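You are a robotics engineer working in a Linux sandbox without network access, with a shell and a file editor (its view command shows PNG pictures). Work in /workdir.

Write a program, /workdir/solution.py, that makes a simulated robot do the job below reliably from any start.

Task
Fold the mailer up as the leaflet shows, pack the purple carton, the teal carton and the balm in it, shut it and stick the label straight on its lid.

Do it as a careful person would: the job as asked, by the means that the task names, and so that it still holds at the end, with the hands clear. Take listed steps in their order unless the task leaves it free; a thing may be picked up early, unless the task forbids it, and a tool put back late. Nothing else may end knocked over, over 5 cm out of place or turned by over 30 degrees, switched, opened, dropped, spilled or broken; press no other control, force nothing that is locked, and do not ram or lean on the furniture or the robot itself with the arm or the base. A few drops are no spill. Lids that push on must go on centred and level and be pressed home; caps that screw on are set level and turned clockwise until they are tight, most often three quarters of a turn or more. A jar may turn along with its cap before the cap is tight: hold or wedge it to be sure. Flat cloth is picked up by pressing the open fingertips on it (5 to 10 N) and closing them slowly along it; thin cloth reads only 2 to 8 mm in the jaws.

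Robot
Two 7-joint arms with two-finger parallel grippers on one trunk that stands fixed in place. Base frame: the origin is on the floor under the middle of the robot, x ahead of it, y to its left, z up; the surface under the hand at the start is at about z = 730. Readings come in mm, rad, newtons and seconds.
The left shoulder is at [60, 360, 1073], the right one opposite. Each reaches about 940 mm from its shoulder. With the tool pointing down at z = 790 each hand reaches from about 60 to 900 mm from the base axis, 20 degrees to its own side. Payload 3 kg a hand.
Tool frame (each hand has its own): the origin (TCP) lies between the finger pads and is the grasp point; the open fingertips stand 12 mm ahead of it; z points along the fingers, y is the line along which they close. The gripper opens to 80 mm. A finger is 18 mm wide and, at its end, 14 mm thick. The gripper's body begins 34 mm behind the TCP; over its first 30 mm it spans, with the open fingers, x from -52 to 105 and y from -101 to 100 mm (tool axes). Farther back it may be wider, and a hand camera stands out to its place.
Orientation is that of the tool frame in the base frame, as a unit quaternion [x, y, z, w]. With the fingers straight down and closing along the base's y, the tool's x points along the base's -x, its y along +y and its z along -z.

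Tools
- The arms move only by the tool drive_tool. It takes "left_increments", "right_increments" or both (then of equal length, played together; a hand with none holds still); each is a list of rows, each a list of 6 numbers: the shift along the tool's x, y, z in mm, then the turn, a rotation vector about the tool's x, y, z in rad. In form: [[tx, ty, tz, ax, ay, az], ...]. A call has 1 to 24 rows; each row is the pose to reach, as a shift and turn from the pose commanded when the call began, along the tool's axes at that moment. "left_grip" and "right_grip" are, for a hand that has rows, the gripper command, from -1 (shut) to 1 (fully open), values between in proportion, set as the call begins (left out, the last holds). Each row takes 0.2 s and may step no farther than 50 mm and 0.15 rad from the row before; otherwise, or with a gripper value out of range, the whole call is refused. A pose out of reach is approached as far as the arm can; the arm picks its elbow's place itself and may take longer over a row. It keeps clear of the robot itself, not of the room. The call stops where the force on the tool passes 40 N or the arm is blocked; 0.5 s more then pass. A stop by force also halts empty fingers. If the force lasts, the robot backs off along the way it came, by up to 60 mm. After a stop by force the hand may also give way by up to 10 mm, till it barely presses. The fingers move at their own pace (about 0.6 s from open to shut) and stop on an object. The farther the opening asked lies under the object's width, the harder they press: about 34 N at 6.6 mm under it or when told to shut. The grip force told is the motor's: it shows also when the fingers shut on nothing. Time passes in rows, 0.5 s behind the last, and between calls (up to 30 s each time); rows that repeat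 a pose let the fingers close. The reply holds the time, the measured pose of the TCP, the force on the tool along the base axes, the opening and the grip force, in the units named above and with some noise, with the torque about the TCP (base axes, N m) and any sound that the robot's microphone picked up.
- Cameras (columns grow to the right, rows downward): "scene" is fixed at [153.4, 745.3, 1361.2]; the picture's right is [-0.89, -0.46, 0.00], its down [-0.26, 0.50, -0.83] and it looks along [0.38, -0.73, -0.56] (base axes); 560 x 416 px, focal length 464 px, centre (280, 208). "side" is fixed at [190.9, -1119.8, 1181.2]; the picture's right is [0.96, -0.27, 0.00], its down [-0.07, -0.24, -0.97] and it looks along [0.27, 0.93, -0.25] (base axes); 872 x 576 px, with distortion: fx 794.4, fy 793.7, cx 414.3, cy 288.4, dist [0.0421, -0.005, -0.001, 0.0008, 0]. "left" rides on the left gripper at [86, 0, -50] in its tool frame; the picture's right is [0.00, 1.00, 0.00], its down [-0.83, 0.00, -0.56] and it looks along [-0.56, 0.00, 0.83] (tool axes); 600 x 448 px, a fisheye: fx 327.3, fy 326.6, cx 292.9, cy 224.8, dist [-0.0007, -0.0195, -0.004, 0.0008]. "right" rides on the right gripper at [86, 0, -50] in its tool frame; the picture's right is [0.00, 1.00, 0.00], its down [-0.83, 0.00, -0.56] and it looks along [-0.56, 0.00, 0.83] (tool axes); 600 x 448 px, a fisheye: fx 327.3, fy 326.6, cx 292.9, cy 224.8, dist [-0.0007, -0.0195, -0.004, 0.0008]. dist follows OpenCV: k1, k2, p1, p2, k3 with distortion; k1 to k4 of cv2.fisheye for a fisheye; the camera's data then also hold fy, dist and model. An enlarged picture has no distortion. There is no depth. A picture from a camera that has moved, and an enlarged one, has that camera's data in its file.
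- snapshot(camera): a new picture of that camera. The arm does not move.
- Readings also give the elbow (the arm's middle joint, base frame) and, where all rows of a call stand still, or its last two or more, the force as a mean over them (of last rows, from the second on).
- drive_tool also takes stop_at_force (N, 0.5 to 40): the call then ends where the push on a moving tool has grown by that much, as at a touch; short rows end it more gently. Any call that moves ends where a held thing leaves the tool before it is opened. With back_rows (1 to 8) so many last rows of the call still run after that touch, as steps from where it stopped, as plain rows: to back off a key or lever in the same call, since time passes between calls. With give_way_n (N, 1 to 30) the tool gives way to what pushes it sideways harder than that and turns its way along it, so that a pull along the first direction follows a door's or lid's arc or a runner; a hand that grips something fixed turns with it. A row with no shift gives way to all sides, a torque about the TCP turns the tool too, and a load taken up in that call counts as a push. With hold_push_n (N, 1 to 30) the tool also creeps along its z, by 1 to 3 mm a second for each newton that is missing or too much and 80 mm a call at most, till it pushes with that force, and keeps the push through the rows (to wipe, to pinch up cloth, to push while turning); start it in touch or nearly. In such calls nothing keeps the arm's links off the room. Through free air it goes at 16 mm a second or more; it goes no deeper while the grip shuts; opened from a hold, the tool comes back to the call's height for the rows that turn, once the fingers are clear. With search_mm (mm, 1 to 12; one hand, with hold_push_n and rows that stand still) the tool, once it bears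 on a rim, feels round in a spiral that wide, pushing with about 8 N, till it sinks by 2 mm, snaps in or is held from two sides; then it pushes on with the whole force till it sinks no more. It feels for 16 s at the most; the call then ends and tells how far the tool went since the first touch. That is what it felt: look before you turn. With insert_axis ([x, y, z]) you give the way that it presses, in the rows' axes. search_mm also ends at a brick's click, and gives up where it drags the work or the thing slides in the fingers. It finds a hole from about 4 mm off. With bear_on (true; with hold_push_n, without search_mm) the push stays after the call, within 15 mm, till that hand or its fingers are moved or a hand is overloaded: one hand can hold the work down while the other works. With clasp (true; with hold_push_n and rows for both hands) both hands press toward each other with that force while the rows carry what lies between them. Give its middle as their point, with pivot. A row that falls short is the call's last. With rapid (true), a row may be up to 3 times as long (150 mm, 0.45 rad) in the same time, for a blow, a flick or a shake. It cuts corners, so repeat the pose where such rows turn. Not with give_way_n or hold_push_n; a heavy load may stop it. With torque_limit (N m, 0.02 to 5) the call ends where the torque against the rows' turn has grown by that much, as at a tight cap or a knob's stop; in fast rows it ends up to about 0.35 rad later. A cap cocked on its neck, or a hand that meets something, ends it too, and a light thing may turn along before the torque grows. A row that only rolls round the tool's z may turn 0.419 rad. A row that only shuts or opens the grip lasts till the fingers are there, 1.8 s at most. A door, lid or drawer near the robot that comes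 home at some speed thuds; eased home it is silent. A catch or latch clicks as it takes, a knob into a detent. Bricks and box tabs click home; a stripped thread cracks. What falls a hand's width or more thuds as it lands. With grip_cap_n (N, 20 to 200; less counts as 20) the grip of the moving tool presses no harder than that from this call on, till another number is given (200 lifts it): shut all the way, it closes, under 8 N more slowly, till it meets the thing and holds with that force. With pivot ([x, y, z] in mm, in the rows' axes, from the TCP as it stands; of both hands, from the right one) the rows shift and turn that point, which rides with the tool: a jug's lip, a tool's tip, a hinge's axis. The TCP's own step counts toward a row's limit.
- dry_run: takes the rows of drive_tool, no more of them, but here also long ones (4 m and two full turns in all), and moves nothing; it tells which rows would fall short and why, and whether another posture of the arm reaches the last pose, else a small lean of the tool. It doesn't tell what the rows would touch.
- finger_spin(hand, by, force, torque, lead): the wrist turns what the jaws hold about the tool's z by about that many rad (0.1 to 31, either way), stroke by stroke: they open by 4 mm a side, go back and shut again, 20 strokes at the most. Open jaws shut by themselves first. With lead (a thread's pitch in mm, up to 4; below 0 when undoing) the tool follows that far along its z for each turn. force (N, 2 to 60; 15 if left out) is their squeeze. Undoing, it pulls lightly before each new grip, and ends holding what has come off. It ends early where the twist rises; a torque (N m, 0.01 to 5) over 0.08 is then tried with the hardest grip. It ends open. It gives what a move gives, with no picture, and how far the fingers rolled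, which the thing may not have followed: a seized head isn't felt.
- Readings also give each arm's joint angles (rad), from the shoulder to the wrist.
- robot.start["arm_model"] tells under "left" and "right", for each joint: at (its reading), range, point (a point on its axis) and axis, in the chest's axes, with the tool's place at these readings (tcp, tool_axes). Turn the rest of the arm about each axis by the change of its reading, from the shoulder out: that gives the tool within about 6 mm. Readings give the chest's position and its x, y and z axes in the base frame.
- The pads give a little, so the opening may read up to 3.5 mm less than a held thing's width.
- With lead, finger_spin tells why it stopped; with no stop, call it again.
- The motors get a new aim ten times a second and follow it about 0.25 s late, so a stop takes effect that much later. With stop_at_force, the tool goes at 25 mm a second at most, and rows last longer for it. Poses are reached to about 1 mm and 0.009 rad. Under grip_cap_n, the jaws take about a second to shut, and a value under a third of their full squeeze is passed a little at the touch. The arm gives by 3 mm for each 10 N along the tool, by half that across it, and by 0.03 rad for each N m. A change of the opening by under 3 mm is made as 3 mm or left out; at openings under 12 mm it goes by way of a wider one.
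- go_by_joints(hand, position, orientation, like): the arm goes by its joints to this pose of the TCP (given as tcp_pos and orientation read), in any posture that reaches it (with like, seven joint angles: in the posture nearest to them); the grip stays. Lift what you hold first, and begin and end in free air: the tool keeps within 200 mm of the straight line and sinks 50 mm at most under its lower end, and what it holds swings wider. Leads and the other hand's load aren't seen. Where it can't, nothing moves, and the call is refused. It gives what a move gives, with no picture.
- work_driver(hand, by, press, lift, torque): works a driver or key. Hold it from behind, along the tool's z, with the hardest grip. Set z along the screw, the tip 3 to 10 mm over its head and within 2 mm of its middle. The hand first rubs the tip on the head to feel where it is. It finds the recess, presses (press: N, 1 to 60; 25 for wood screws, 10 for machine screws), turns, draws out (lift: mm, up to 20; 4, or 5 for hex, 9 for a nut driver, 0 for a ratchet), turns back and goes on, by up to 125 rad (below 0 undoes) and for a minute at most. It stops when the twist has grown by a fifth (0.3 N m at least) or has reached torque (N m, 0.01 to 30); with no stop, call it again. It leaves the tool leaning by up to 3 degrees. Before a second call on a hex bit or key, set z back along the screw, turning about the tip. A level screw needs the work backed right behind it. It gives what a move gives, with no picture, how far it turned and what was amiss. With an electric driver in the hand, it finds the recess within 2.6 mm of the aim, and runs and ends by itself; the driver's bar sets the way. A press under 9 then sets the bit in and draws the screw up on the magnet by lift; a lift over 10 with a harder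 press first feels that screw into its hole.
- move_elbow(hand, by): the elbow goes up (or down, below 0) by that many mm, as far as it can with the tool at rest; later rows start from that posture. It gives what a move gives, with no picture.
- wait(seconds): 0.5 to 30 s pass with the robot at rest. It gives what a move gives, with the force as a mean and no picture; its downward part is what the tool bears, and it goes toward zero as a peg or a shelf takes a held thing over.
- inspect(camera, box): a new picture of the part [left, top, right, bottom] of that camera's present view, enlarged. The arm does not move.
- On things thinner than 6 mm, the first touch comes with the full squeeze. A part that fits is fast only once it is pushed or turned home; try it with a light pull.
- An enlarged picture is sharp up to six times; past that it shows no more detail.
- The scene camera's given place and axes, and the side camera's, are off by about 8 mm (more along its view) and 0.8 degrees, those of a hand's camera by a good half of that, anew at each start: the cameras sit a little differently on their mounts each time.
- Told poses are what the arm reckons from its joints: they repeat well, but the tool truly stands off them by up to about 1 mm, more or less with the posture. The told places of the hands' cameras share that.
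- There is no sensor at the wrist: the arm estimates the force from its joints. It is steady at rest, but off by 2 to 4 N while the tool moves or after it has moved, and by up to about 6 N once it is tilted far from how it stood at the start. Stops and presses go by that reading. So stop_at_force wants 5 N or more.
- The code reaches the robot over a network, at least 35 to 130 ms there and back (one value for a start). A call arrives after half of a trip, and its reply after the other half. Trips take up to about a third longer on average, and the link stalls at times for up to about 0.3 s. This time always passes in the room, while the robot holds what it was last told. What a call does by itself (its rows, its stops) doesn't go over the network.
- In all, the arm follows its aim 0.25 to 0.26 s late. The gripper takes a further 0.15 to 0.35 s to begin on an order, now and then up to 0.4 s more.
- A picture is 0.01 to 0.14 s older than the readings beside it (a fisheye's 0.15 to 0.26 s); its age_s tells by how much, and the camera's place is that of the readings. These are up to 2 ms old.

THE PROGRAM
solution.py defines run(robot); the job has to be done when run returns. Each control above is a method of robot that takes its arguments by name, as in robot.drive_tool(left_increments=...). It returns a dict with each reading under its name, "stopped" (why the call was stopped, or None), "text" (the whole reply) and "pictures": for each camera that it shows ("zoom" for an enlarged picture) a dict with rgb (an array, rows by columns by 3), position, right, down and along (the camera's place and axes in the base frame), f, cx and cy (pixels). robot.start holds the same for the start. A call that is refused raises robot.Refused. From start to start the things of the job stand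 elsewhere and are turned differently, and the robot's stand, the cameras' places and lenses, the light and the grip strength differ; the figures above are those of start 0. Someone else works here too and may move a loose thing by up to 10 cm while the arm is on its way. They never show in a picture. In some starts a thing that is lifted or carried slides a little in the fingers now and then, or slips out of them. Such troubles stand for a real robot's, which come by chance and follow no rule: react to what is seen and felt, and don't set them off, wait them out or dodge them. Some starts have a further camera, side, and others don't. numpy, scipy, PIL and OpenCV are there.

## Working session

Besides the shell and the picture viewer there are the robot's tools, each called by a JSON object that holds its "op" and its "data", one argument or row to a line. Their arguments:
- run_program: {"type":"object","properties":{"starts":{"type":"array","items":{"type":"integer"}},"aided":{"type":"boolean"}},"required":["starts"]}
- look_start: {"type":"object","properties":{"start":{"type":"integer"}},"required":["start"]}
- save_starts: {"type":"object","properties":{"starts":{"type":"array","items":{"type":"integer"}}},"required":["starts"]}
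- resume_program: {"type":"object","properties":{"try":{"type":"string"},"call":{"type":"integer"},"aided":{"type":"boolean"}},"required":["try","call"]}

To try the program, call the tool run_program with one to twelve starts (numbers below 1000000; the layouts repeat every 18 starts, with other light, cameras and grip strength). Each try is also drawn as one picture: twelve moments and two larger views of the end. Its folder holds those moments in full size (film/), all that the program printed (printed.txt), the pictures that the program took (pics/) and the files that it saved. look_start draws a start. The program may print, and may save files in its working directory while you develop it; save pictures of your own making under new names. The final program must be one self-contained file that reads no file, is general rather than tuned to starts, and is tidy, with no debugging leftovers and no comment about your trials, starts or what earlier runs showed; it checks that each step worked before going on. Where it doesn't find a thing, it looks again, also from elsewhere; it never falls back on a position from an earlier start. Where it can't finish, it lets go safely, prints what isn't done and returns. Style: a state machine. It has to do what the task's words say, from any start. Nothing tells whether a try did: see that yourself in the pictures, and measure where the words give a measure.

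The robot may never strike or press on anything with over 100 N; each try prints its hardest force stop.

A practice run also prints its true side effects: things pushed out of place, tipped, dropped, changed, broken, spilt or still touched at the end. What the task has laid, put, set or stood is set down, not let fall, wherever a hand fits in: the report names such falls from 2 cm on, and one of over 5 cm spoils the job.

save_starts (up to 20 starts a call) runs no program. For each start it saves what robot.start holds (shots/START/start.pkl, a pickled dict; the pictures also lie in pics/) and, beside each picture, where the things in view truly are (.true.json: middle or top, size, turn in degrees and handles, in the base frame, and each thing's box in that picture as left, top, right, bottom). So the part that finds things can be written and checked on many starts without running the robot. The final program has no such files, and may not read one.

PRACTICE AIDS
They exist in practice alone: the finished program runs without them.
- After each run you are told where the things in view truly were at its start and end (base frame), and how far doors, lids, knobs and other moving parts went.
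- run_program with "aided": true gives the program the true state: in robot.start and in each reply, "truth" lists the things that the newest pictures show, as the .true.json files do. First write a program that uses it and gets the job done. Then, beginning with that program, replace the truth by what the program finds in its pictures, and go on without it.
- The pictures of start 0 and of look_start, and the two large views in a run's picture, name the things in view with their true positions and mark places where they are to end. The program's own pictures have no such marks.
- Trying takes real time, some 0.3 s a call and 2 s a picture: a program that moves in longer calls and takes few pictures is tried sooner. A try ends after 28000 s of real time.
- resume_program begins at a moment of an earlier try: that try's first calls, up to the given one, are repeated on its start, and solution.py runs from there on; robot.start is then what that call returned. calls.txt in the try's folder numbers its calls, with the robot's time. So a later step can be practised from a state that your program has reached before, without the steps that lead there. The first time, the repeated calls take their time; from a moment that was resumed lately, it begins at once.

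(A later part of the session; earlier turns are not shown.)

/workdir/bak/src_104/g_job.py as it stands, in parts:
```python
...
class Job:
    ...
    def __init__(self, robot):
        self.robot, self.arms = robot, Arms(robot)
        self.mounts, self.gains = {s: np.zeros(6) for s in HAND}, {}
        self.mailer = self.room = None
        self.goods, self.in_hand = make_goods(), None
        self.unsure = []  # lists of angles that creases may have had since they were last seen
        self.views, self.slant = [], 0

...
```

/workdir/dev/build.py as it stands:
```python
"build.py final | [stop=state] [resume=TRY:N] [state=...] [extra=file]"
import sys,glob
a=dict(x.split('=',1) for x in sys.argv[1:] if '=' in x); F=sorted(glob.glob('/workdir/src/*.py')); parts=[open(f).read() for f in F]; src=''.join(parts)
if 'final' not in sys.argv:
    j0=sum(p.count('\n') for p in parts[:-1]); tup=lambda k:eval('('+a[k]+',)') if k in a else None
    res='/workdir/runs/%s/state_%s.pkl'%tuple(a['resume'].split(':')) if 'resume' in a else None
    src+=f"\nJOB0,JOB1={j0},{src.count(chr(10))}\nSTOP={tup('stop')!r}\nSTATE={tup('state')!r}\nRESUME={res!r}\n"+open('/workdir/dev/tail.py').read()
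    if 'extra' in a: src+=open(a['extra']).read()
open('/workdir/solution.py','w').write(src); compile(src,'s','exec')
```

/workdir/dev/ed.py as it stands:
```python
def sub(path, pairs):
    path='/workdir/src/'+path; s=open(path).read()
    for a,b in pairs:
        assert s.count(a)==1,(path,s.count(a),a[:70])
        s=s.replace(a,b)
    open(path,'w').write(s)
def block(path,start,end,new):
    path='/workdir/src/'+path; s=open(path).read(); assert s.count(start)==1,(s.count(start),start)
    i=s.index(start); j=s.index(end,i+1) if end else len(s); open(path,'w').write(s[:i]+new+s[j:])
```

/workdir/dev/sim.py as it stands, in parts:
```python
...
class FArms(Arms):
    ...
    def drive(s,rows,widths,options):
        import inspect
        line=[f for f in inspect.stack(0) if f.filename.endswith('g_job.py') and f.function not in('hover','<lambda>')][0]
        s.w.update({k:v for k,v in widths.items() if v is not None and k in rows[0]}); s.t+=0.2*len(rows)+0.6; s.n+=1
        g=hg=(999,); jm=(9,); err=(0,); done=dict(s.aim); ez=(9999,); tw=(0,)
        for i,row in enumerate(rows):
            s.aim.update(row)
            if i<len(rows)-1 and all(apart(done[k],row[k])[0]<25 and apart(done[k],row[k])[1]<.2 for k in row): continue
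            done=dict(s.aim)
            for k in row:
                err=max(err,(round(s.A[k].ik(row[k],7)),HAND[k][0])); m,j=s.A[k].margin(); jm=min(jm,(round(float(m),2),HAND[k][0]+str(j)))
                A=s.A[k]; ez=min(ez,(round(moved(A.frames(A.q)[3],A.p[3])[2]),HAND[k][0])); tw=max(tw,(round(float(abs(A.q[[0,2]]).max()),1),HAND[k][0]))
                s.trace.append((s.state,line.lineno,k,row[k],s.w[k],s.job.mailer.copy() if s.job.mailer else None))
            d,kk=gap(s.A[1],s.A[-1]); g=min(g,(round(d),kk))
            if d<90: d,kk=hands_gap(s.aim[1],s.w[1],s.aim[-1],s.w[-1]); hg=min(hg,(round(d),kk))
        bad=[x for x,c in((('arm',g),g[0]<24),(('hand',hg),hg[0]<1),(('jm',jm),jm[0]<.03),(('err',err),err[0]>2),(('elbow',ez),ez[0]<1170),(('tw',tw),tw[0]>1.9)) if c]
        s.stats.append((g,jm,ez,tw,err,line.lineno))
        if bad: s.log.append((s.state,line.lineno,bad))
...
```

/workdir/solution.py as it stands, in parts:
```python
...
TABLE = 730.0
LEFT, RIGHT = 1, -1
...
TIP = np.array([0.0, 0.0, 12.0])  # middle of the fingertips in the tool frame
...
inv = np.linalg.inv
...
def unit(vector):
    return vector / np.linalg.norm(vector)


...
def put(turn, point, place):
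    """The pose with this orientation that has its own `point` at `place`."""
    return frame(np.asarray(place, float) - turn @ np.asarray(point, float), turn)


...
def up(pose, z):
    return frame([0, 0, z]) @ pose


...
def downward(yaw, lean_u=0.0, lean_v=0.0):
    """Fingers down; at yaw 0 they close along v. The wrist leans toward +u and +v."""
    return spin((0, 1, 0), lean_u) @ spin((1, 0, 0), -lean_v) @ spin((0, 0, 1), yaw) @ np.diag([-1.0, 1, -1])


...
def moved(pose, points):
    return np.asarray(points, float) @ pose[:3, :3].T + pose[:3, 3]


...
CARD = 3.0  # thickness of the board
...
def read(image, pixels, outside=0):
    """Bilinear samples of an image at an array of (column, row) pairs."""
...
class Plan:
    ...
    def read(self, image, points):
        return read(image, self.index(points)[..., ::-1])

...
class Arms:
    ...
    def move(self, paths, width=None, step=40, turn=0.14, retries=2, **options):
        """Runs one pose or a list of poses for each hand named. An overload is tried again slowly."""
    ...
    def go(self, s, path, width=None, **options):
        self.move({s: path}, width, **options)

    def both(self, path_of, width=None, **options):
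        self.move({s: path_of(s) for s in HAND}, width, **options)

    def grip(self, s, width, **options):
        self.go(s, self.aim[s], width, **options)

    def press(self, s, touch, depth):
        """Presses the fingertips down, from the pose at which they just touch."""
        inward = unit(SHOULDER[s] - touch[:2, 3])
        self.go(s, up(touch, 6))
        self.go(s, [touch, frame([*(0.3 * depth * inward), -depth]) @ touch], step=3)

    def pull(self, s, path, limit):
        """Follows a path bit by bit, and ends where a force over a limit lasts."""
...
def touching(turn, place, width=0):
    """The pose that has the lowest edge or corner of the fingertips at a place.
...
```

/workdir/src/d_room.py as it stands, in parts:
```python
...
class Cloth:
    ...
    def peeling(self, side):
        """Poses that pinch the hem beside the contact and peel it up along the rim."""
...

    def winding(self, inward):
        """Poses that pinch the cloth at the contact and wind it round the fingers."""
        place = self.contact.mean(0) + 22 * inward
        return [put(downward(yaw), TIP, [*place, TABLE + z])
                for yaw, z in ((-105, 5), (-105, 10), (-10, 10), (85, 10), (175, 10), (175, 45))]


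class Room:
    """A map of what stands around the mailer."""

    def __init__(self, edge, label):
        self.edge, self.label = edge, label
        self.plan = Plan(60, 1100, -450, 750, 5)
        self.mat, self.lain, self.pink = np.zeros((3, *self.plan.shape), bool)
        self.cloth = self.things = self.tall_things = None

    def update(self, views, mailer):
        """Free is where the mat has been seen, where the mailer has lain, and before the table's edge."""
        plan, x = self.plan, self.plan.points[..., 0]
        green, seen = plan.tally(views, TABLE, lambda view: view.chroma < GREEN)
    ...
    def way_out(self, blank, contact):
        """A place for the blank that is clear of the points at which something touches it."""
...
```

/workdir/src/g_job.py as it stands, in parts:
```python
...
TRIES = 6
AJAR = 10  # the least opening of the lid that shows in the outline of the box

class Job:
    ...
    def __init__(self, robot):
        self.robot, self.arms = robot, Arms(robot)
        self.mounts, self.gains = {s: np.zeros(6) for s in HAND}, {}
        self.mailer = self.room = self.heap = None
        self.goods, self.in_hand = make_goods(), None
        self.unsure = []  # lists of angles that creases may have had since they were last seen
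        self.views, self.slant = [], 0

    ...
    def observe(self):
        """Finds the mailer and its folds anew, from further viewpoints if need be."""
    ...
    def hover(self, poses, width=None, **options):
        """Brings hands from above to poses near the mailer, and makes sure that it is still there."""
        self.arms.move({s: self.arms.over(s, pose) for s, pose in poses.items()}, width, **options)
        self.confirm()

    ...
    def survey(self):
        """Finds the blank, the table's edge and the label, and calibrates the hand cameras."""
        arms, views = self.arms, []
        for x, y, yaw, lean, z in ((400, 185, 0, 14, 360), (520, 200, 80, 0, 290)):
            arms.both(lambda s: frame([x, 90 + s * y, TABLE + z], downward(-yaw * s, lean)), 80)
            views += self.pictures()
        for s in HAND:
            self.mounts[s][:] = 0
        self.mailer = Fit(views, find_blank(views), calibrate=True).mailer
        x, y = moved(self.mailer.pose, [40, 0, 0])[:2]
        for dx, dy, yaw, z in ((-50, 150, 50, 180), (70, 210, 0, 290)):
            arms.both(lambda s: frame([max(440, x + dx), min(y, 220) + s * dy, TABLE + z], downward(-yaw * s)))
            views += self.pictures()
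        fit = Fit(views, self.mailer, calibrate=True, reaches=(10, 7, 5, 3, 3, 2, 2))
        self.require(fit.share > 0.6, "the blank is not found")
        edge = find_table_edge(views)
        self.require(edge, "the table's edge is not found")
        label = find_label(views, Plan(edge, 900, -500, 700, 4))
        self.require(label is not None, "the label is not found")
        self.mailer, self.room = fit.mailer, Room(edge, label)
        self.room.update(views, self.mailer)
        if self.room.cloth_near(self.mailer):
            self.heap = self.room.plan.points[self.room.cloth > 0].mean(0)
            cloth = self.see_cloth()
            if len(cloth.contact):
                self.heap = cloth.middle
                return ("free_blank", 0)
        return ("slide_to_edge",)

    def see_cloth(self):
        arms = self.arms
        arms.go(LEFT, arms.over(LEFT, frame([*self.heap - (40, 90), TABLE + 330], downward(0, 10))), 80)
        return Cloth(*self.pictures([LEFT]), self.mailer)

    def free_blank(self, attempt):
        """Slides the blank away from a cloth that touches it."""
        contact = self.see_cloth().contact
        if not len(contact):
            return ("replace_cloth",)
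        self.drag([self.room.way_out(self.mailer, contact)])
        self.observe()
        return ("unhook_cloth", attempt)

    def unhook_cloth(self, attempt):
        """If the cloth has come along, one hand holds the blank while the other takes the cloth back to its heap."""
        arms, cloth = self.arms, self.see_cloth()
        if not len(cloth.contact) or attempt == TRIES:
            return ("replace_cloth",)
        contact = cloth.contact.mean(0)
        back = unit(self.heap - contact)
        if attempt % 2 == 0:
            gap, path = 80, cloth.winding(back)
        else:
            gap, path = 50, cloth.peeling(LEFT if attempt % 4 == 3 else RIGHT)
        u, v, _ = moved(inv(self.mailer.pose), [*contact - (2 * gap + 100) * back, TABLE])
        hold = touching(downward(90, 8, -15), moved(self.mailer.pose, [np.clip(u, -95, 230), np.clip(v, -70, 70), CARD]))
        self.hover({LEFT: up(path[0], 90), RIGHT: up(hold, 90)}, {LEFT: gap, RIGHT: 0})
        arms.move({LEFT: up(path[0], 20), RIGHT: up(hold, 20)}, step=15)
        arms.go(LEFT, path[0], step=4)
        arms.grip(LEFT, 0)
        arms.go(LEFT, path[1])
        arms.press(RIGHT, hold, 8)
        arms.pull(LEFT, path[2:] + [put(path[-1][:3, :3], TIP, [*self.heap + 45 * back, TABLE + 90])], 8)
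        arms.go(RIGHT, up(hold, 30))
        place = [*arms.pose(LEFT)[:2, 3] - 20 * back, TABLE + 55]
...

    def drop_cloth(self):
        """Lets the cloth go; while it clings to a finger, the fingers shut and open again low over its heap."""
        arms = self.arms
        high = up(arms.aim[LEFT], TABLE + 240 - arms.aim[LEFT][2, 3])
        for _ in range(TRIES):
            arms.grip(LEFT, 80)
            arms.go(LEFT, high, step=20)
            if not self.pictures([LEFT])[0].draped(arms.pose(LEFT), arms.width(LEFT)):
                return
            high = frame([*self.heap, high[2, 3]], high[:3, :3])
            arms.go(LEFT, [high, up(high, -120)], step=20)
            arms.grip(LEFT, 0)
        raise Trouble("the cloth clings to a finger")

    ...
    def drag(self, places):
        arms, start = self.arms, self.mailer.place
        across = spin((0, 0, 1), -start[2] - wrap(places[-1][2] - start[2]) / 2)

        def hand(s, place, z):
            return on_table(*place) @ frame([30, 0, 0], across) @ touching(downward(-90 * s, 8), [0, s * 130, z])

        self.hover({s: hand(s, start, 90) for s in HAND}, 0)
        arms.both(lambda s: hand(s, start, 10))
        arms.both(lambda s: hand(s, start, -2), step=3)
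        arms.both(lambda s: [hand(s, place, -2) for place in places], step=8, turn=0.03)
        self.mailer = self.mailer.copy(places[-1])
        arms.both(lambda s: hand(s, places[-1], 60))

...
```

View /workdir/v/a.png

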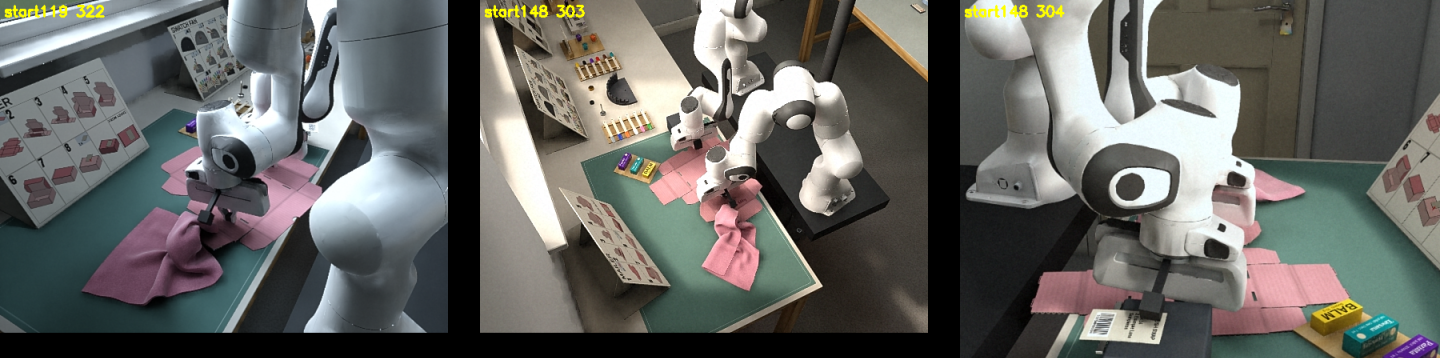

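```bash
cd /workdir; python - <<'E'
exec(open('/workdir/dev/ed.py').read())
block('g_job.py','    def free_blank(self, attempt):','    def drop_cloth','''    def free_blank(self, attempt):
        """Slides the blank away from a cloth that touches it."""
        if np.hypot(*(self.mailer.place - self.clearing)[:2]) > 15:
            self.drag([self.clearing])
            self.observe()
        return ("unhook_cloth", attempt)

    def unhook_cloth(self, attempt):
        """If the cloth has come along, one hand holds the blank while the other peels the hem back onto its heap."""
        arms, cloth = self.arms, self.see_cloth()
        if not len(cloth.contact) or attempt == PEELINGS:
            return ("replace_cloth",)
        contact, path = cloth.contact.mean(0), cloth.peeling(LEFT if attempt % 3 == 2 else RIGHT)
        back = unit(self.heap - contact)
        path += [put(path[0][:3, :3], TIP, [*self.heap + beyond * back, TABLE + z]) for beyond, z in ((45, 100), (35, 55))]
        u, v, _ = moved(inv(self.mailer.pose), [*contact - 200 * back, TABLE])
        hold = touching(downward(90, 8, -15), moved(self.mailer.pose, [np.clip(u, -95, 230), np.clip(v, -70, 70), CARD]))
        self.hover({LEFT: up(path[0], 90), RIGHT: up(hold, 90)}, {LEFT: 50, RIGHT: 0})
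        arms.move({LEFT: up(path[0], 25), RIGHT: up(hold, 20)}, step=12)
        arms.go(LEFT, path[0], step=4)
        arms.grip(LEFT, 0)
        arms.go(LEFT, path[1])
        arms.press(RIGHT, hold, 9)
        arms.pull(LEFT, path[2:], 8)
        arms.go(RIGHT, up(hold, 30))
        self.drop_cloth()
        self.observe()
        return ("free_blank", attempt + 1)

''')
block('d_room.py','    def winding(self, inward):','class Room','\n')
sub('g_job.py',[("""                self.heap = cloth.middle
""","""                self.heap, self.clearing = cloth.middle, self.room.way_out(self.mailer, cloth.contact)
"""),("self.mailer = self.room = self.heap = None","self.mailer = self.room = None\n        self.heap = self.clearing = None  # where a cloth at the blank lay, and a place for the blank away from it"),
("AJAR = 10 ","PEELINGS = 9\nAJAR = 10 "),
("arms.both(lambda s: hand(s, start, 10))","arms.both(lambda s: hand(s, start, 10), step=12)")])
s=open('src/d_room.py').read().replace('\n\n\n\nclass Room','\n\n\nclass Room'); open('src/d_room.py','w').write(s)
E
python dev/build.py stop="'slide_to_edge'"; grep -n -B6 '^class Room' solution.py
```

```text
749-        along *= np.sign(along @ inward)
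750-        places = [[*point + 7 * inward + distance * along, TABLE + z]
751-                  for distance, z in ((0, 0), (0, 10), (8, 26), (25, 38), (60, 48), (130, 55))]
752-        return [put(downward(bearing(inward) % 180 - 90), TIP, [max(x, NEAREST), y, z]) for x, y, z in places]
753-
754-
755:class Room:
```

```bash
cd /workdir; sed -i 's/arms.go(LEFT, path\[0\], step=4)$/arms.go(LEFT, path[0], step=4, stop_at_force=18)/' src/g_job.py; python dev/build.py stop="'slide_to_edge'"; grep -n 'stop_at_force=18' solution.py
```

```text
1307:        arms.go(LEFT, path[0], step=4, stop_at_force=18)
```

{"op": "run_program", "data": {
  "starts": [103,121,157,139,101,119,155,148],
  "aided": true
}}

```text
start 103: the program ran to its end; ended at 198 s after 170 calls; force stops 0; side effects: none; picture: runs/118_start103/film.png
truly, at the start (base frame, mm): mailer middle [452.0, 232.0, 732.0], turned -106.0 degrees; purple carton middle [698.0, -30.0, 749.0], turned -73.0 degrees; mailer inside top [455.0, 231.0, 733.0], turned -106.0 degrees; teal carton middle [643.0, -45.0, 749.0], turned -75.0 degrees; balm middle [589.0, -60.0, 747.0], turned -78.0 degrees; label middle [372.0, -163.0, 805.0], turned -82.0 degrees; goods board middle [643.0, -45.0, 733.0], turned -75.0 degrees; swatch stick middle [608.0, -318.0, 748.0], turned 90.0 degrees; swatch stick middle [642.0, -318.0, 748.0], turned 91.0 degrees; swatch stick middle [574.0, -318.0, 748.0], turned 89.0 degrees; swatch stick middle [679.0, -318.0, 748.0], turned 89.0 degrees; label feeder middle [410.0, -158.0, 767.0], turned -82.0 degrees; mailer back wall middle [541.0, 206.0, 732.0], turned to -0.1 degrees (shut 90.0, open 0.0); swatch stick middle [713.0, -318.0, 748.0], turned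 90.0 degrees; stick rest middle [660.0, -320.0, 737.0], turned -90.0 degrees; swatch stick middle [747.0, -318.0, 748.0], turned 91.0 degrees
truly, at the end (base frame, mm): mailer middle [401.0, 187.0, 732.0], turned -103.0 degrees; purple carton middle [698.0, -30.0, 749.0], turned -73.0 degrees; mailer inside top [405.0, 186.0, 733.0], turned -103.0 degrees; teal carton middle [643.0, -45.0, 749.0], turned -75.0 degrees; balm middle [589.0, -60.0, 747.0], turned -78.0 degrees; label middle [372.0, -163.0, 805.0], turned -82.0 degrees; label feeder middle [410.0, -158.0, 767.0], turned -82.0 degrees; mailer right back ear middle [463.0, 47.0, 732.0], turned to 1.2 degrees (shut 90.0, open 0.0); mailer right inner wall middle [357.0, -7.0, 732.0], turned to 0.4 degrees (shut 90.0, open 0.0); mailer right wall top middle [364.0, 26.0, 732.0], turned to 0.6 degrees (shut 90.0, open 0.0); mailer right outer wall middle [372.0, 60.0, 732.0], turned to -0.0 degrees (shut 90.0, open 0.0); mailer right lid wing middle [557.0, 38.0, 732.0], turned to 0.6 degrees (shut 90.0, open 0.0); pink towel middle [544.0, 549.0, 759.0], its own corners [[630.0, 614.0, 733.0], [500.0, 553.0, 733.0], [596.0, 490.0, 757.0], [650.0, 606.0, 740.0]], 20% lying open; mailer back wall middle [492.0, 166.0, 732.0], turned to -0.0 degrees (shut 90.0, open 0.0); mailer right front ear middle [285.0, 88.0, 732.0], turned to 1.2 degrees (shut 90.0, open 0.0); goods board middle [643.0, -45.0, 733.0], turned -75.0 degrees
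truly, parts that move: mailer back wall turns from 90 (shut) to 0 (open) degrees: -0.1 at the start, -0.1 to -0 on the way, -0 at the end; mailer front wall turns from 90 (shut) to 0 (open) degrees: -0 at the start, -0 to 0.1 on the way, -0 at the end; mailer left front ear turns from 90 (shut) to 0 (open) degrees: -0 at the start, -0 to -0 on the way, 0 at the end; mailer left outer wall turns from 90 (shut) to 0 (open) degrees: 1 at the start, -0 to 17 on the way, 4.3 at the end; mailer right inner wall turns from 90 (shut) to 0 (open) degrees: -0 at the start, -0 to 0.5 on the way, 0.4 at the end; mailer left wall top turns from 90 (shut) to 0 (open) degrees: 1.3 at the start, 0 to 6.2 on the way, 0 at the end; mailer right front ear turns from 90 (shut) to 0 (open) degrees: 0.1 at the start, 0.1 to 1.4 on the way, 1.2 at the end; mailer right outer wall turns from 90 (shut) to 0 (open) degrees: 0.2 at the start, -0 to 1.9 on the way, -0 at the end

start 121: the program ran to its end; ended at 102 s after 88 calls; force stops 0; side effects: none; picture: runs/118_start121/film.png
truly, at the start (base frame, mm): mailer middle [452.0, 232.0, 732.0], turned -106.0 degrees; purple carton middle [698.0, -30.0, 749.0], turned -73.0 degrees; mailer inside top [455.0, 231.0, 733.0], turned -106.0 degrees; teal carton middle [643.0, -45.0, 749.0], turned -75.0 degrees; balm middle [589.0, -60.0, 747.0], turned -78.0 degrees; label middle [372.0, -163.0, 805.0], turned -83.0 degrees; mailer left outer wall middle [488.0, 357.0, 732.0], turned to 1.0 degrees (shut 90.0, open 0.0); mailer left wall top middle [498.0, 390.0, 733.0], turned to 1.3 degrees (shut 90.0, open 0.0); mailer left back ear middle [574.0, 324.0, 732.0], turned to -0.0 degrees (shut 90.0, open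 0.0); mailer left inner wall middle [507.0, 423.0, 735.0], turned to 1.3 degrees (shut 90.0, open 0.0); mailer left front ear middle [398.0, 375.0, 732.0], turned to -0.0 degrees (shut 90.0, open 0.0); goods board middle [643.0, -45.0, 733.0], turned -75.0 degrees; mailer back wall middle [541.0, 206.0, 732.0], turned to -0.1 degrees (shut 90.0, open 0.0); mailer front wall middle [363.0, 258.0, 732.0], turned to -0.0 degrees (shut 90.0, open 0.0); swatch stick middle [679.0, -318.0, 748.0], turned 89.0 degrees; swatch stick middle [641.0, -318.0, 748.0], turned 91.0 degrees
truly, at the end (base frame, mm): mailer middle [404.0, 197.0, 732.0], turned -105.0 degrees; purple carton middle [698.0, -30.0, 749.0], turned -73.0 degrees; mailer inside top [408.0, 196.0, 733.0], turned -105.0 degrees; teal carton middle [643.0, -45.0, 749.0], turned -75.0 degrees; balm middle [589.0, -60.0, 747.0], turned -78.0 degrees; label middle [372.0, -163.0, 805.0], turned -83.0 degrees; label feeder middle [410.0, -158.0, 767.0], turned -83.0 degrees; mailer right back ear middle [462.0, 55.0, 732.0], turned to 0.3 degrees (shut 90.0, open 0.0); mailer right inner wall middle [354.0, 4.0, 732.0], turned to -0.0 degrees (shut 90.0, open 0.0); mailer right wall top middle [362.0, 37.0, 732.0], turned to 0.0 degrees (shut 90.0, open 0.0); mailer right outer wall middle [371.0, 71.0, 732.0], turned to 0.0 degrees (shut 90.0, open 0.0); mailer right lid wing middle [556.0, 43.0, 732.0], turned to 0.1 degrees (shut 90.0, open 0.0); pink towel middle [553.0, 538.0, 753.0], its own corners [[625.0, 618.0, 738.0], [502.0, 549.0, 733.0], [513.0, 444.0, 733.0], [666.0, 434.0, 733.0]], 26% lying open; mailer back wall middle [495.0, 173.0, 732.0], turned to -0.0 degrees (shut 90.0, open 0.0); goods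 board middle [643.0, -45.0, 733.0], turned -75.0 degrees; mailer right front ear middle [285.0, 102.0, 732.0], turned to 0.1 degrees (shut 90.0, open 0.0)
truly, parts that move: mailer left outer wall turns from 90 (shut) to 0 (open) degrees: 1 at the start, -0 to 10.1 on the way, 0.1 at the end; mailer left wall top turns from 90 (shut) to 0 (open) degrees: 1.3 at the start, 0.4 to 4.4 on the way, 0.4 at the end; mailer left back ear turns from 90 (shut) to 0 (open) degrees: -0 at the start, -0 to -0 on the way, 0 at the end; mailer left inner wall turns from 90 (shut) to 0 (open) degrees: 1.3 at the start, 0.5 to 3.9 on the way, 0.5 at the end; mailer left front ear turns from 90 (shut) to 0 (open) degrees: -0 at the start, -0 to -0 on the way, 0 at the end; mailer back wall turns from 90 (shut) to 0 (open) degrees: -0.1 at the start, -0.1 to -0 on the way, -0 at the end; mailer front wall turns from 90 (shut) to 0 (open) degrees: -0 at the start, -0 to 0.1 on the way, 0.1 at the end; mailer right inner wall turns from 90 (shut) to 0 (open) degrees: -0 at the start, -0 to -0 on the way, -0 at the end

start 157: the program ran to its end; ended at 224 s after 184 calls; force stops 0; side effects: none; picture: runs/118_start157/film.png
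truly, at the start (base frame, mm): mailer middle [452.0, 232.0, 732.0], turned -106.0 degrees; purple carton middle [698.0, -30.0, 749.0], turned -73.0 degrees; mailer inside top [455.0, 231.0, 733.0], turned -106.0 degrees; teal carton middle [643.0, -45.0, 749.0], turned -75.0 degrees; balm middle [589.0, -60.0, 747.0], turned -78.0 degrees; label middle [372.0, -163.0, 805.0], turned -83.0 degrees; swatch stick middle [679.0, -318.0, 748.0], turned 89.0 degrees; swatch stick middle [641.0, -318.0, 748.0], turned 91.0 degrees; swatch stick middle [713.0, -318.0, 748.0], turned 90.0 degrees; swatch stick middle [608.0, -318.0, 748.0], turned 90.0 degrees; swatch stick middle [746.0, -318.0, 748.0], turned 91.0 degrees; goods board middle [643.0, -45.0, 733.0], turned -75.0 degrees; swatch stick middle [574.0, -318.0, 748.0], turned 89.0 degrees; stick rest middle [660.0, -320.0, 737.0], turned -90.0 degrees; mailer back wall middle [541.0, 206.0, 732.0], turned to -0.1 degrees (shut 90.0, open 0.0); label feeder middle [410.0, -158.0, 767.0], turned -83.0 degrees
truly, at the end (base frame, mm): mailer middle [402.0, 194.0, 732.0], turned -104.0 degrees; purple carton middle [698.0, -30.0, 749.0], turned -73.0 degrees; mailer inside top [406.0, 193.0, 733.0], turned -104.0 degrees; teal carton middle [643.0, -45.0, 749.0], turned -75.0 degrees; balm middle [589.0, -60.0, 747.0], turned -78.0 degrees; label middle [372.0, -163.0, 805.0], turned -83.0 degrees; label feeder middle [410.0, -158.0, 767.0], turned -83.0 degrees; mailer right back ear middle [462.0, 53.0, 732.0], turned to 1.2 degrees (shut 90.0, open 0.0); mailer right inner wall middle [355.0, 0.0, 732.0], turned to 0.4 degrees (shut 90.0, open 0.0); mailer right wall top middle [363.0, 34.0, 732.0], turned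 to 0.5 degrees (shut 90.0, open 0.0); mailer right outer wall middle [371.0, 67.0, 732.0], turned to 0.0 degrees (shut 90.0, open 0.0); mailer right lid wing middle [556.0, 42.0, 732.0], turned to 0.7 degrees (shut 90.0, open 0.0); pink towel middle [545.0, 546.0, 754.0], its own corners [[634.0, 613.0, 733.0], [507.0, 553.0, 733.0], [569.0, 491.0, 764.0], [668.0, 555.0, 755.0]], 21% lying open; mailer back wall middle [493.0, 172.0, 732.0], turned to -0.0 degrees (shut 90.0, open 0.0); goods board middle [643.0, -45.0, 733.0], turned -75.0 degrees; mailer left inner wall middle [449.0, 387.0, 737.0], turned to 0.6 degrees (shut 90.0, open 0.0)
truly, parts that move: mailer back wall turns from 90 (shut) to 0 (open) degrees: -0.1 at the start, -0.1 to -0 on the way, -0 at the end; mailer front wall turns from 90 (shut) to 0 (open) degrees: -0 at the start, -0 to 0.1 on the way, 0 at the end; mailer left front ear turns from 90 (shut) to 0 (open) degrees: -0 at the start, -0 to -0 on the way, 0 at the end; mailer left outer wall turns from 90 (shut) to 0 (open) degrees: 1 at the start, -0 to 17.9 on the way, 2.9 at the end; mailer right inner wall turns from 90 (shut) to 0 (open) degrees: -0 at the start, -0 to 0.4 on the way, 0.4 at the end; mailer left wall top turns from 90 (shut) to 0 (open) degrees: 1.3 at the start, 0.4 to 5.9 on the way, 0.4 at the end; mailer right front ear turns from 90 (shut) to 0 (open) degrees: 0.1 at the start, 0.1 to 1.4 on the way, 1.2 at the end; mailer right outer wall turns from 90 (shut) to 0 (open) degrees: 0.2 at the start, -0 to 1.8 on the way, 0 at the end

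start 139: the program ran to its end; ended at 109 s after 88 calls; force stops 0; side effects: none; picture: runs/118_start139/film.png
truly, at the start (base frame, mm): mailer middle [452.0, 232.0, 732.0], turned -106.0 degrees; purple carton middle [698.0, -30.0, 749.0], turned -73.0 degrees; mailer inside top [455.0, 231.0, 733.0], turned -106.0 degrees; teal carton middle [643.0, -45.0, 749.0], turned -75.0 degrees; balm middle [589.0, -60.0, 747.0], turned -78.0 degrees; label middle [372.0, -163.0, 805.0], turned -82.0 degrees; mailer back wall middle [541.0, 206.0, 732.0], turned to -0.1 degrees (shut 90.0, open 0.0); mailer left back ear middle [574.0, 324.0, 732.0], turned to -0.0 degrees (shut 90.0, open 0.0); mailer left outer wall middle [488.0, 357.0, 732.0], turned to 1.0 degrees (shut 90.0, open 0.0); mailer left wall top middle [497.0, 390.0, 733.0], turned to 1.3 degrees (shut 90.0, open 0.0); mailer lid middle [629.0, 181.0, 732.0], turned to 0.1 degrees (shut 90.0, open 0.0); mailer front wall middle [362.0, 258.0, 732.0], turned to -0.0 degrees (shut 90.0, open 0.0); label feeder middle [410.0, -158.0, 767.0], turned -82.0 degrees; mailer left lid wing middle [660.0, 287.0, 732.0], turned to -0.0 degrees (shut 90.0, open 0.0); goods board middle [643.0, -45.0, 733.0], turned -75.0 degrees; mailer left inner wall middle [507.0, 423.0, 735.0], turned to 1.3 degrees (shut 90.0, open 0.0)
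truly, at the end (base frame, mm): mailer middle [406.0, 200.0, 732.0], turned -106.0 degrees; purple carton middle [698.0, -30.0, 749.0], turned -73.0 degrees; mailer inside top [410.0, 199.0, 733.0], turned -106.0 degrees; teal carton middle [643.0, -45.0, 749.0], turned -75.0 degrees; balm middle [589.0, -60.0, 747.0], turned -78.0 degrees; label middle [372.0, -163.0, 805.0], turned -82.0 degrees; label feeder middle [410.0, -158.0, 767.0], turned -82.0 degrees; mailer right back ear middle [461.0, 57.0, 732.0], turned to 0.1 degrees (shut 90.0, open 0.0); mailer right inner wall middle [352.0, 8.0, 732.0], turned to 0.0 degrees (shut 90.0, open 0.0); mailer right wall top middle [361.0, 41.0, 732.0], turned to 0.1 degrees (shut 90.0, open 0.0); mailer right lid wing middle [554.0, 43.0, 732.0], turned to 0.1 degrees (shut 90.0, open 0.0); mailer right outer wall middle [370.0, 75.0, 732.0], turned to 0.0 degrees (shut 90.0, open 0.0); pink towel middle [557.0, 539.0, 752.0], its own corners [[624.0, 623.0, 737.0], [503.0, 549.0, 733.0], [531.0, 451.0, 733.0], [673.0, 441.0, 733.0]], 26% lying open; mailer back wall middle [496.0, 174.0, 732.0], turned to -0.0 degrees (shut 90.0, open 0.0); goods board middle [643.0, -45.0, 733.0], turned -75.0 degrees; mailer right front ear middle [284.0, 107.0, 732.0], turned to 0.1 degrees (shut 90.0, open 0.0)
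truly, parts that move: mailer back wall turns from 90 (shut) to 0 (open) degrees: -0.1 at the start, -0.1 to -0 on the way, -0 at the end; mailer left back ear turns from 90 (shut) to 0 (open) degrees: -0 at the start, -0 to -0 on the way, 0 at the end; mailer left outer wall turns from 90 (shut) to 0 (open) degrees: 1 at the start, -0 to 10.9 on the way, 0.3 at the end; mailer left wall top turns from 90 (shut) to 0 (open) degrees: 1.3 at the start, -0 to 5.1 on the way, -0 at the end; mailer lid turns from 90 (shut) to 0 (open) degrees: 0.1 at the start, 0.1 to 0.1 on the way, 0.1 at the end; mailer front wall turns from 90 (shut) to 0 (open) degrees: -0 at the start, -0 to 0.1 on the way, 0.1 at the end; mailer left lid wing turns from 90 (shut) to 0 (open) degrees: -0 at the start, -0 to -0 on the way, -0 at the end; mailer left inner wall turns from 90 (shut) to 0 (open) degrees: 1.3 at the start, 0.2 to 4.5 on the way, 0.2 at the end

start 101: the program ran to its end; ended at 378 s after 282 calls; force stops 0; side effects: none; picture: runs/118_start101/film.png
truly, at the start (base frame, mm): mailer middle [455.0, 212.0, 732.0], turned -98.0 degrees; purple carton middle [692.0, -166.0, 749.0], turned -89.0 degrees; mailer inside top [459.0, 212.0, 733.0], turned -98.0 degrees; teal carton middle [635.0, -164.0, 749.0], turned -91.0 degrees; balm middle [579.0, -163.0, 747.0], turned -94.0 degrees; label middle [354.0, -224.0, 805.0], turned -71.0 degrees; label feeder middle [389.0, -211.0, 767.0], turned -71.0 degrees; goods board middle [635.0, -164.0, 733.0], turned -91.0 degrees; swatch stick middle [524.0, -368.0, 748.0], turned 89.0 degrees; swatch stick middle [558.0, -368.0, 748.0], turned 90.0 degrees; swatch stick middle [592.0, -368.0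, 748.0], turned 91.0 degrees; swatch stick middle [629.0, -368.0, 748.0], turned 89.0 degrees; swatch stick middle [663.0, -368.0, 748.0], turned 90.0 degrees; stick rest middle [610.0, -370.0, 737.0], turned -90.0 degrees; mailer back wall middle [547.0, 200.0, 732.0], turned to -0.2 degrees (shut 90.0, open 0.0); swatch stick middle [697.0, -368.0, 748.0], turned 91.0 degrees
truly, at the end (base frame, mm): mailer middle [438.0, 130.0, 732.0], turned -98.0 degrees; purple carton middle [692.0, -166.0, 749.0], turned -89.0 degrees; mailer inside top [442.0, 129.0, 733.0], turned -98.0 degrees; teal carton middle [635.0, -164.0, 749.0], turned -91.0 degrees; balm middle [579.0, -163.0, 747.0], turned -94.0 degrees; label middle [354.0, -224.0, 805.0], turned -71.0 degrees; mailer right inner wall middle [410.0, -68.0, 732.0], turned to 0.3 degrees (shut 90.0, open 0.0); mailer right wall top middle [415.0, -34.0, 732.0], turned to 0.3 degrees (shut 90.0, open 0.0); mailer right back ear middle [511.0, -5.0, 732.0], turned to 1.0 degrees (shut 90.0, open 0.0); label feeder middle [389.0, -211.0, 767.0], turned -71.0 degrees; mailer right outer wall middle [420.0, 1.0, 732.0], turned to 0.0 degrees (shut 90.0, open 0.0); mailer right lid wing middle [606.0, -6.0, 732.0], turned to 0.9 degrees (shut 90.0, open 0.0); mailer right front ear middle [330.0, 21.0, 732.0], turned to 0.9 degrees (shut 90.0, open 0.0); goods board middle [635.0, -164.0, 733.0], turned -91.0 degrees; pink towel middle [526.0, 487.0, 749.0], its own corners [[564.0, 597.0, 733.0], [444.0, 451.0, 733.0], [495.0, 514.0, 806.0], [698.0, 449.0, 733.0]], 32% lying open; mailer back wall middle [530.0, 116.0, 732.0], turned to -0.0 degrees (shut 90.0, open 0.0)
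truly, parts that move: mailer back wall turns from 90 (shut) to 0 (open) degrees: -0.2 at the start, -0.9 to 0.8 on the way, -0 at the end; mailer front wall turns from 90 (shut) to 0 (open) degrees: 0 at the start, 0 to 1.3 on the way, 0.8 at the end; mailer left front ear turns from 90 (shut) to 0 (open) degrees: -0 at the start, -0 to 0.1 on the way, 0.1 at the end; mailer left outer wall turns from 90 (shut) to 0 (open) degrees: 1.4 at the start, -0 to 12 on the way, 0.1 at the end; mailer right inner wall turns from 90 (shut) to 0 (open) degrees: 0.1 at the start, 0.1 to 0.3 on the way, 0.3 at the end; mailer left wall top turns from 90 (shut) to 0 (open) degrees: 1.5 at the start, -0.4 to 4.5 on the way, -0.1 at the end; mailer right wall top turns from 90 (shut) to 0 (open) degrees: 0.1 at the start, 0.1 to 0.4 on the way, 0.3 at the end; mailer left inner wall turns from 90 (shut) to 0 (open) degrees: 1.3 at the start, -0.6 to 3.9 on the way, -0 at the end

start 119: the program ran to its end; ended at 267 s after 222 calls; force stops 0; side effects: none; picture: runs/118_start119/film.png
truly, at the start (base frame, mm): mailer middle [455.0, 212.0, 732.0], turned -98.0 degrees; purple carton middle [692.0, -166.0, 749.0], turned -89.0 degrees; mailer inside top [459.0, 211.0, 733.0], turned -98.0 degrees; teal carton middle [635.0, -165.0, 749.0], turned -92.0 degrees; balm middle [579.0, -163.0, 747.0], turned -95.0 degrees; label middle [353.0, -224.0, 805.0], turned -71.0 degrees; mailer back wall middle [548.0, 200.0, 732.0], turned to -0.2 degrees (shut 90.0, open 0.0); mailer left outer wall middle [472.0, 341.0, 733.0], turned to 1.4 degrees (shut 90.0, open 0.0); mailer left back ear middle [562.0, 321.0, 732.0], turned to -0.0 degrees (shut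 90.0, open 0.0); mailer front wall middle [363.0, 224.0, 732.0], turned to 0.0 degrees (shut 90.0, open 0.0); swatch stick middle [558.0, -368.0, 748.0], turned 90.0 degrees; mailer left wall top middle [477.0, 375.0, 734.0], turned to 1.5 degrees (shut 90.0, open 0.0); swatch stick middle [524.0, -368.0, 748.0], turned 89.0 degrees; swatch stick middle [591.0, -368.0, 748.0], turned 91.0 degrees; label feeder middle [389.0, -212.0, 767.0], turned -71.0 degrees; mailer left front ear middle [380.0, 345.0, 732.0], turned to -0.0 degrees (shut 90.0, open 0.0)
truly, at the end (base frame, mm): mailer middle [435.0, 119.0, 732.0], turned -96.0 degrees; purple carton middle [692.0, -166.0, 749.0], turned -89.0 degrees; mailer inside top [439.0, 118.0, 733.0], turned -96.0 degrees; teal carton middle [635.0, -165.0, 749.0], turned -92.0 degrees; balm middle [579.0, -163.0, 747.0], turned -95.0 degrees; label middle [353.0, -224.0, 805.0], turned -71.0 degrees; mailer right inner wall middle [415.0, -80.0, 732.0], turned to 0.2 degrees (shut 90.0, open 0.0); mailer right wall top middle [418.0, -46.0, 732.0], turned to 0.2 degrees (shut 90.0, open 0.0); label feeder middle [389.0, -212.0, 767.0], turned -71.0 degrees; mailer right back ear middle [514.0, -12.0, 732.0], turned to 0.7 degrees (shut 90.0, open 0.0); mailer right outer wall middle [422.0, -11.0, 732.0], turned to 0.0 degrees (shut 90.0, open 0.0); mailer right lid wing middle [608.0, -10.0, 732.0], turned to 0.8 degrees (shut 90.0, open 0.0); mailer right front ear middle [331.0, 6.0, 732.0], turned to 0.9 degrees (shut 90.0, open 0.0); goods board middle [635.0, -165.0, 733.0], turned -92.0 degrees; pink towel middle [497.0, 492.0, 749.0], its own corners [[572.0, 584.0, 735.0], [432.0, 471.0, 732.0], [528.0, 373.0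, 735.0], [660.0, 486.0, 738.0]], 29% lying open; mailer back wall middle [527.0, 109.0, 732.0], turned to -0.0 degrees (shut 90.0, open 0.0)
truly, parts that move: mailer back wall turns from 90 (shut) to 0 (open) degrees: -0.2 at the start, -0.2 to 2.9 on the way, -0 at the end; mailer left outer wall turns from 90 (shut) to 0 (open) degrees: 1.4 at the start, -0 to 11.7 on the way, 0.7 at the end; mailer left back ear turns from 90 (shut) to 0 (open) degrees: -0 at the start, -0 to -0 on the way, 0 at the end; mailer front wall turns from 90 (shut) to 0 (open) degrees: 0 at the start, 0 to 0.2 on the way, 0 at the end; mailer left wall top turns from 90 (shut) to 0 (open) degrees: 1.5 at the start, -1.1 to 4.3 on the way, 1.3 at the end; mailer left front ear turns from 90 (shut) to 0 (open) degrees: -0 at the start, -0 to 0.1 on the way, 0 at the end; mailer right inner wall turns from 90 (shut) to 0 (open) degrees: 0.1 at the start, 0.1 to 0.2 on the way, 0.2 at the end; mailer right wall top turns from 90 (shut) to 0 (open) degrees: 0.1 at the start, 0.1 to 0.2 on the way, 0.2 at the end

start 155: the program ran to its end; ended at 276 s after 228 calls; force stops 1, the hardest at 40 N; side effects: none; picture: runs/118_start155/film.png
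truly, at the start (base frame, mm): mailer middle [455.0, 212.0, 732.0], turned -98.0 degrees; purple carton middle [692.0, -166.0, 749.0], turned -89.0 degrees; mailer inside top [459.0, 212.0, 733.0], turned -98.0 degrees; teal carton middle [635.0, -164.0, 749.0], turned -91.0 degrees; balm middle [579.0, -163.0, 747.0], turned -94.0 degrees; label middle [354.0, -224.0, 805.0], turned -71.0 degrees; mailer left lid wing middle [653.0, 297.0, 732.0], turned to -0.0 degrees (shut 90.0, open 0.0); mailer left back ear middle [562.0, 321.0, 732.0], turned to -0.0 degrees (shut 90.0, open 0.0); label feeder middle [389.0, -211.0, 767.0], turned -71.0 degrees; mailer lid middle [638.0, 188.0, 732.0], turned to 0.0 degrees (shut 90.0, open 0.0); mailer back wall middle [547.0, 200.0, 732.0], turned to -0.2 degrees (shut 90.0, open 0.0); mailer left outer wall middle [472.0, 341.0, 733.0], turned to 1.4 degrees (shut 90.0, open 0.0); mailer left wall top middle [477.0, 376.0, 734.0], turned to 1.5 degrees (shut 90.0, open 0.0); swatch stick middle [524.0, -368.0, 748.0], turned 89.0 degrees; mailer left inner wall middle [481.0, 409.0, 737.0], turned to 1.3 degrees (shut 90.0, open 0.0); swatch stick middle [558.0, -368.0, 748.0], turned 90.0 degrees
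truly, at the end (base frame, mm): mailer middle [443.0, 133.0, 732.0], turned -93.0 degrees; purple carton middle [692.0, -166.0, 749.0], turned -89.0 degrees; mailer inside top [446.0, 133.0, 733.0], turned -93.0 degrees; teal carton middle [635.0, -164.0, 749.0], turned -91.0 degrees; balm middle [579.0, -163.0, 747.0], turned -94.0 degrees; label middle [354.0, -224.0, 805.0], turned -71.0 degrees; mailer right inner wall middle [431.0, -66.0, 732.0], turned to 0.2 degrees (shut 90.0, open 0.0); mailer right wall top middle [433.0, -32.0, 732.0], turned to 0.4 degrees (shut 90.0, open 0.0); label feeder middle [389.0, -211.0, 767.0], turned -71.0 degrees; mailer right outer wall middle [435.0, 3.0, 732.0], turned to 0.1 degrees (shut 90.0, open 0.0); mailer right back ear middle [527.0, 5.0, 732.0], turned to 1.2 degrees (shut 90.0, open 0.0); mailer right front ear middle [344.0, 16.0, 732.0], turned to 1.0 degrees (shut 90.0, open 0.0); mailer right lid wing middle [621.0, 12.0, 732.0], turned to 1.1 degrees (shut 90.0, open 0.0); pink towel middle [502.0, 495.0, 753.0], its own corners [[548.0, 581.0, 733.0], [425.0, 439.0, 735.0], [548.0, 488.0, 772.0], [664.0, 520.0, 740.0]], 23% lying open; goods board middle [635.0, -164.0, 733.0], turned -91.0 degrees; mailer left inner wall middle [454.0, 332.0, 733.0], turned to 1.1 degrees (shut 90.0, open 0.0)
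truly, parts that move: mailer left lid wing turns from 90 (shut) to 0 (open) degrees: -0 at the start, -0 to -0 on the way, 0 at the end; mailer left back ear turns from 90 (shut) to 0 (open) degrees: -0 at the start, -0 to 0.1 on the way, 0.1 at the end; mailer lid turns from 90 (shut) to 0 (open) degrees: 0 at the start, 0 to 0 on the way, 0 at the end; mailer back wall turns from 90 (shut) to 0 (open) degrees: -0.2 at the start, -0.2 to 1.3 on the way, -0 at the end; mailer left outer wall turns from 90 (shut) to 0 (open) degrees: 1.4 at the start, -0.4 to 12.4 on the way, 0 at the end; mailer left wall top turns from 90 (shut) to 0 (open) degrees: 1.5 at the start, -3.4 to 4.2 on the way, 0.9 at the end; mailer left inner wall turns from 90 (shut) to 0 (open) degrees: 1.3 at the start, -3.8 to 3 on the way, 1.1 at the end; mailer front wall turns from 90 (shut) to 0 (open) degrees: 0 at the start, 0 to 0.1 on the way, 0.1 at the end

start 148: the program ran to its end; ended at 165 s after 140 calls; force stops 0; side effects: none; picture: runs/118_start148/film.png
truly, at the start (base frame, mm): mailer middle [452.0, 220.0, 732.0], turned 18.0 degrees; purple carton middle [682.0, -126.0, 749.0], turned -138.0 degrees; mailer inside top [450.0, 223.0, 733.0], turned 18.0 degrees; teal carton middle [646.0, -82.0, 749.0], turned -140.0 degrees; balm middle [610.0, -39.0, 747.0], turned -143.0 degrees; label middle [395.0, -142.0, 805.0], turned -112.0 degrees; mailer right outer wall middle [575.0, 259.0, 732.0], turned to -0.3 degrees (shut 90.0, open 0.0); mailer right wall top middle [609.0, 270.0, 732.0], turned to -0.0 degrees (shut 90.0, open 0.0); mailer right front ear middle [596.0, 170.0, 732.0], turned to -0.0 degrees (shut 90.0, open 0.0);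 mailer right inner wall middle [641.0, 281.0, 732.0], turned to -0.0 degrees (shut 90.0, open 0.0); mailer right back ear middle [540.0, 344.0, 733.0], turned to -0.0 degrees (shut 90.0, open 0.0); mailer front wall middle [480.0, 131.0, 732.0], turned to -0.0 degrees (shut 90.0, open 0.0); mailer back wall middle [423.0, 308.0, 732.0], turned to 0.7 degrees (shut 90.0, open 0.0); goods board middle [646.0, -82.0, 733.0], turned -140.0 degrees; mailer right lid wing middle [500.0, 430.0, 736.0], turned to 0.9 degrees (shut 90.0, open 0.0); swatch stick middle [663.0, -318.0, 748.0], turned 90.0 degrees
truly, at the end (base frame, mm): mailer middle [435.0, 142.0, 731.0], turned 19.0 degrees; purple carton middle [682.0, -126.0, 749.0], turned -138.0 degrees; mailer inside top [434.0, 146.0, 733.0], turned 19.0 degrees; teal carton middle [646.0, -82.0, 749.0], turned -140.0 degrees; balm middle [610.0, -39.0, 747.0], turned -143.0 degrees; label middle [395.0, -142.0, 805.0], turned -112.0 degrees; label feeder middle [430.0, -157.0, 767.0], turned -112.0 degrees; mailer front wall middle [466.0, 55.0, 732.0], turned to 0.0 degrees (shut 90.0, open 0.0); mailer left front ear middle [350.0, 15.0, 732.0], turned to 0.9 degrees (shut 90.0, open 0.0); mailer right front ear middle [581.0, 96.0, 732.0], turned to 0.0 degrees (shut 90.0, open 0.0); mailer left outer wall middle [312.0, 99.0, 732.0], turned to 0.5 degrees (shut 90.0, open 0.0); pink towel middle [541.0, 547.0, 754.0], its own corners [[561.0, 633.0, 733.0], [450.0, 591.0, 733.0], [479.0, 596.0, 789.0], [662.0, 465.0, 733.0]], 24% lying open; mailer left wall top middle [280.0, 88.0, 732.0], turned to -0.0 degrees (shut 90.0, open 0.0); goods board middle [646.0, -82.0, 733.0], turned -140.0 degrees; mailer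 right lid wing middle [478.0, 354.0, 732.0], turned to 0.4 degrees (shut 90.0, open 0.0); mailer left inner wall middle [247.0, 76.0, 732.0], turned to -0.1 degrees (shut 90.0, open 0.0)
truly, parts that move: mailer right outer wall turns from 90 (shut) to 0 (open) degrees: -0.3 at the start, -0.3 to 0 on the way, 0 at the end; mailer right wall top turns from 90 (shut) to 0 (open) degrees: -0 at the start, -0 to -0 on the way, -0 at the end; mailer right front ear turns from 90 (shut) to 0 (open) degrees: -0 at the start, -0 to -0 on the way, 0 at the end; mailer right inner wall turns from 90 (shut) to 0 (open) degrees: -0 at the start, -0 to -0 on the way, -0 at the end; mailer right back ear turns from 90 (shut) to 0 (open) degrees: -0 at the start, -0 to -0 on the way, 0 at the end; mailer front wall turns from 90 (shut) to 0 (open) degrees: -0 at the start, -0 to -0 on the way, 0 at the end; mailer back wall turns from 90 (shut) to 0 (open) degrees: 0.7 at the start, -0 to 0.7 on the way, -0 at the end; mailer right lid wing turns from 90 (shut) to 0 (open) degrees: 0.9 at the start, 0.4 to 11.1 on the way, 0.4 at the end
```

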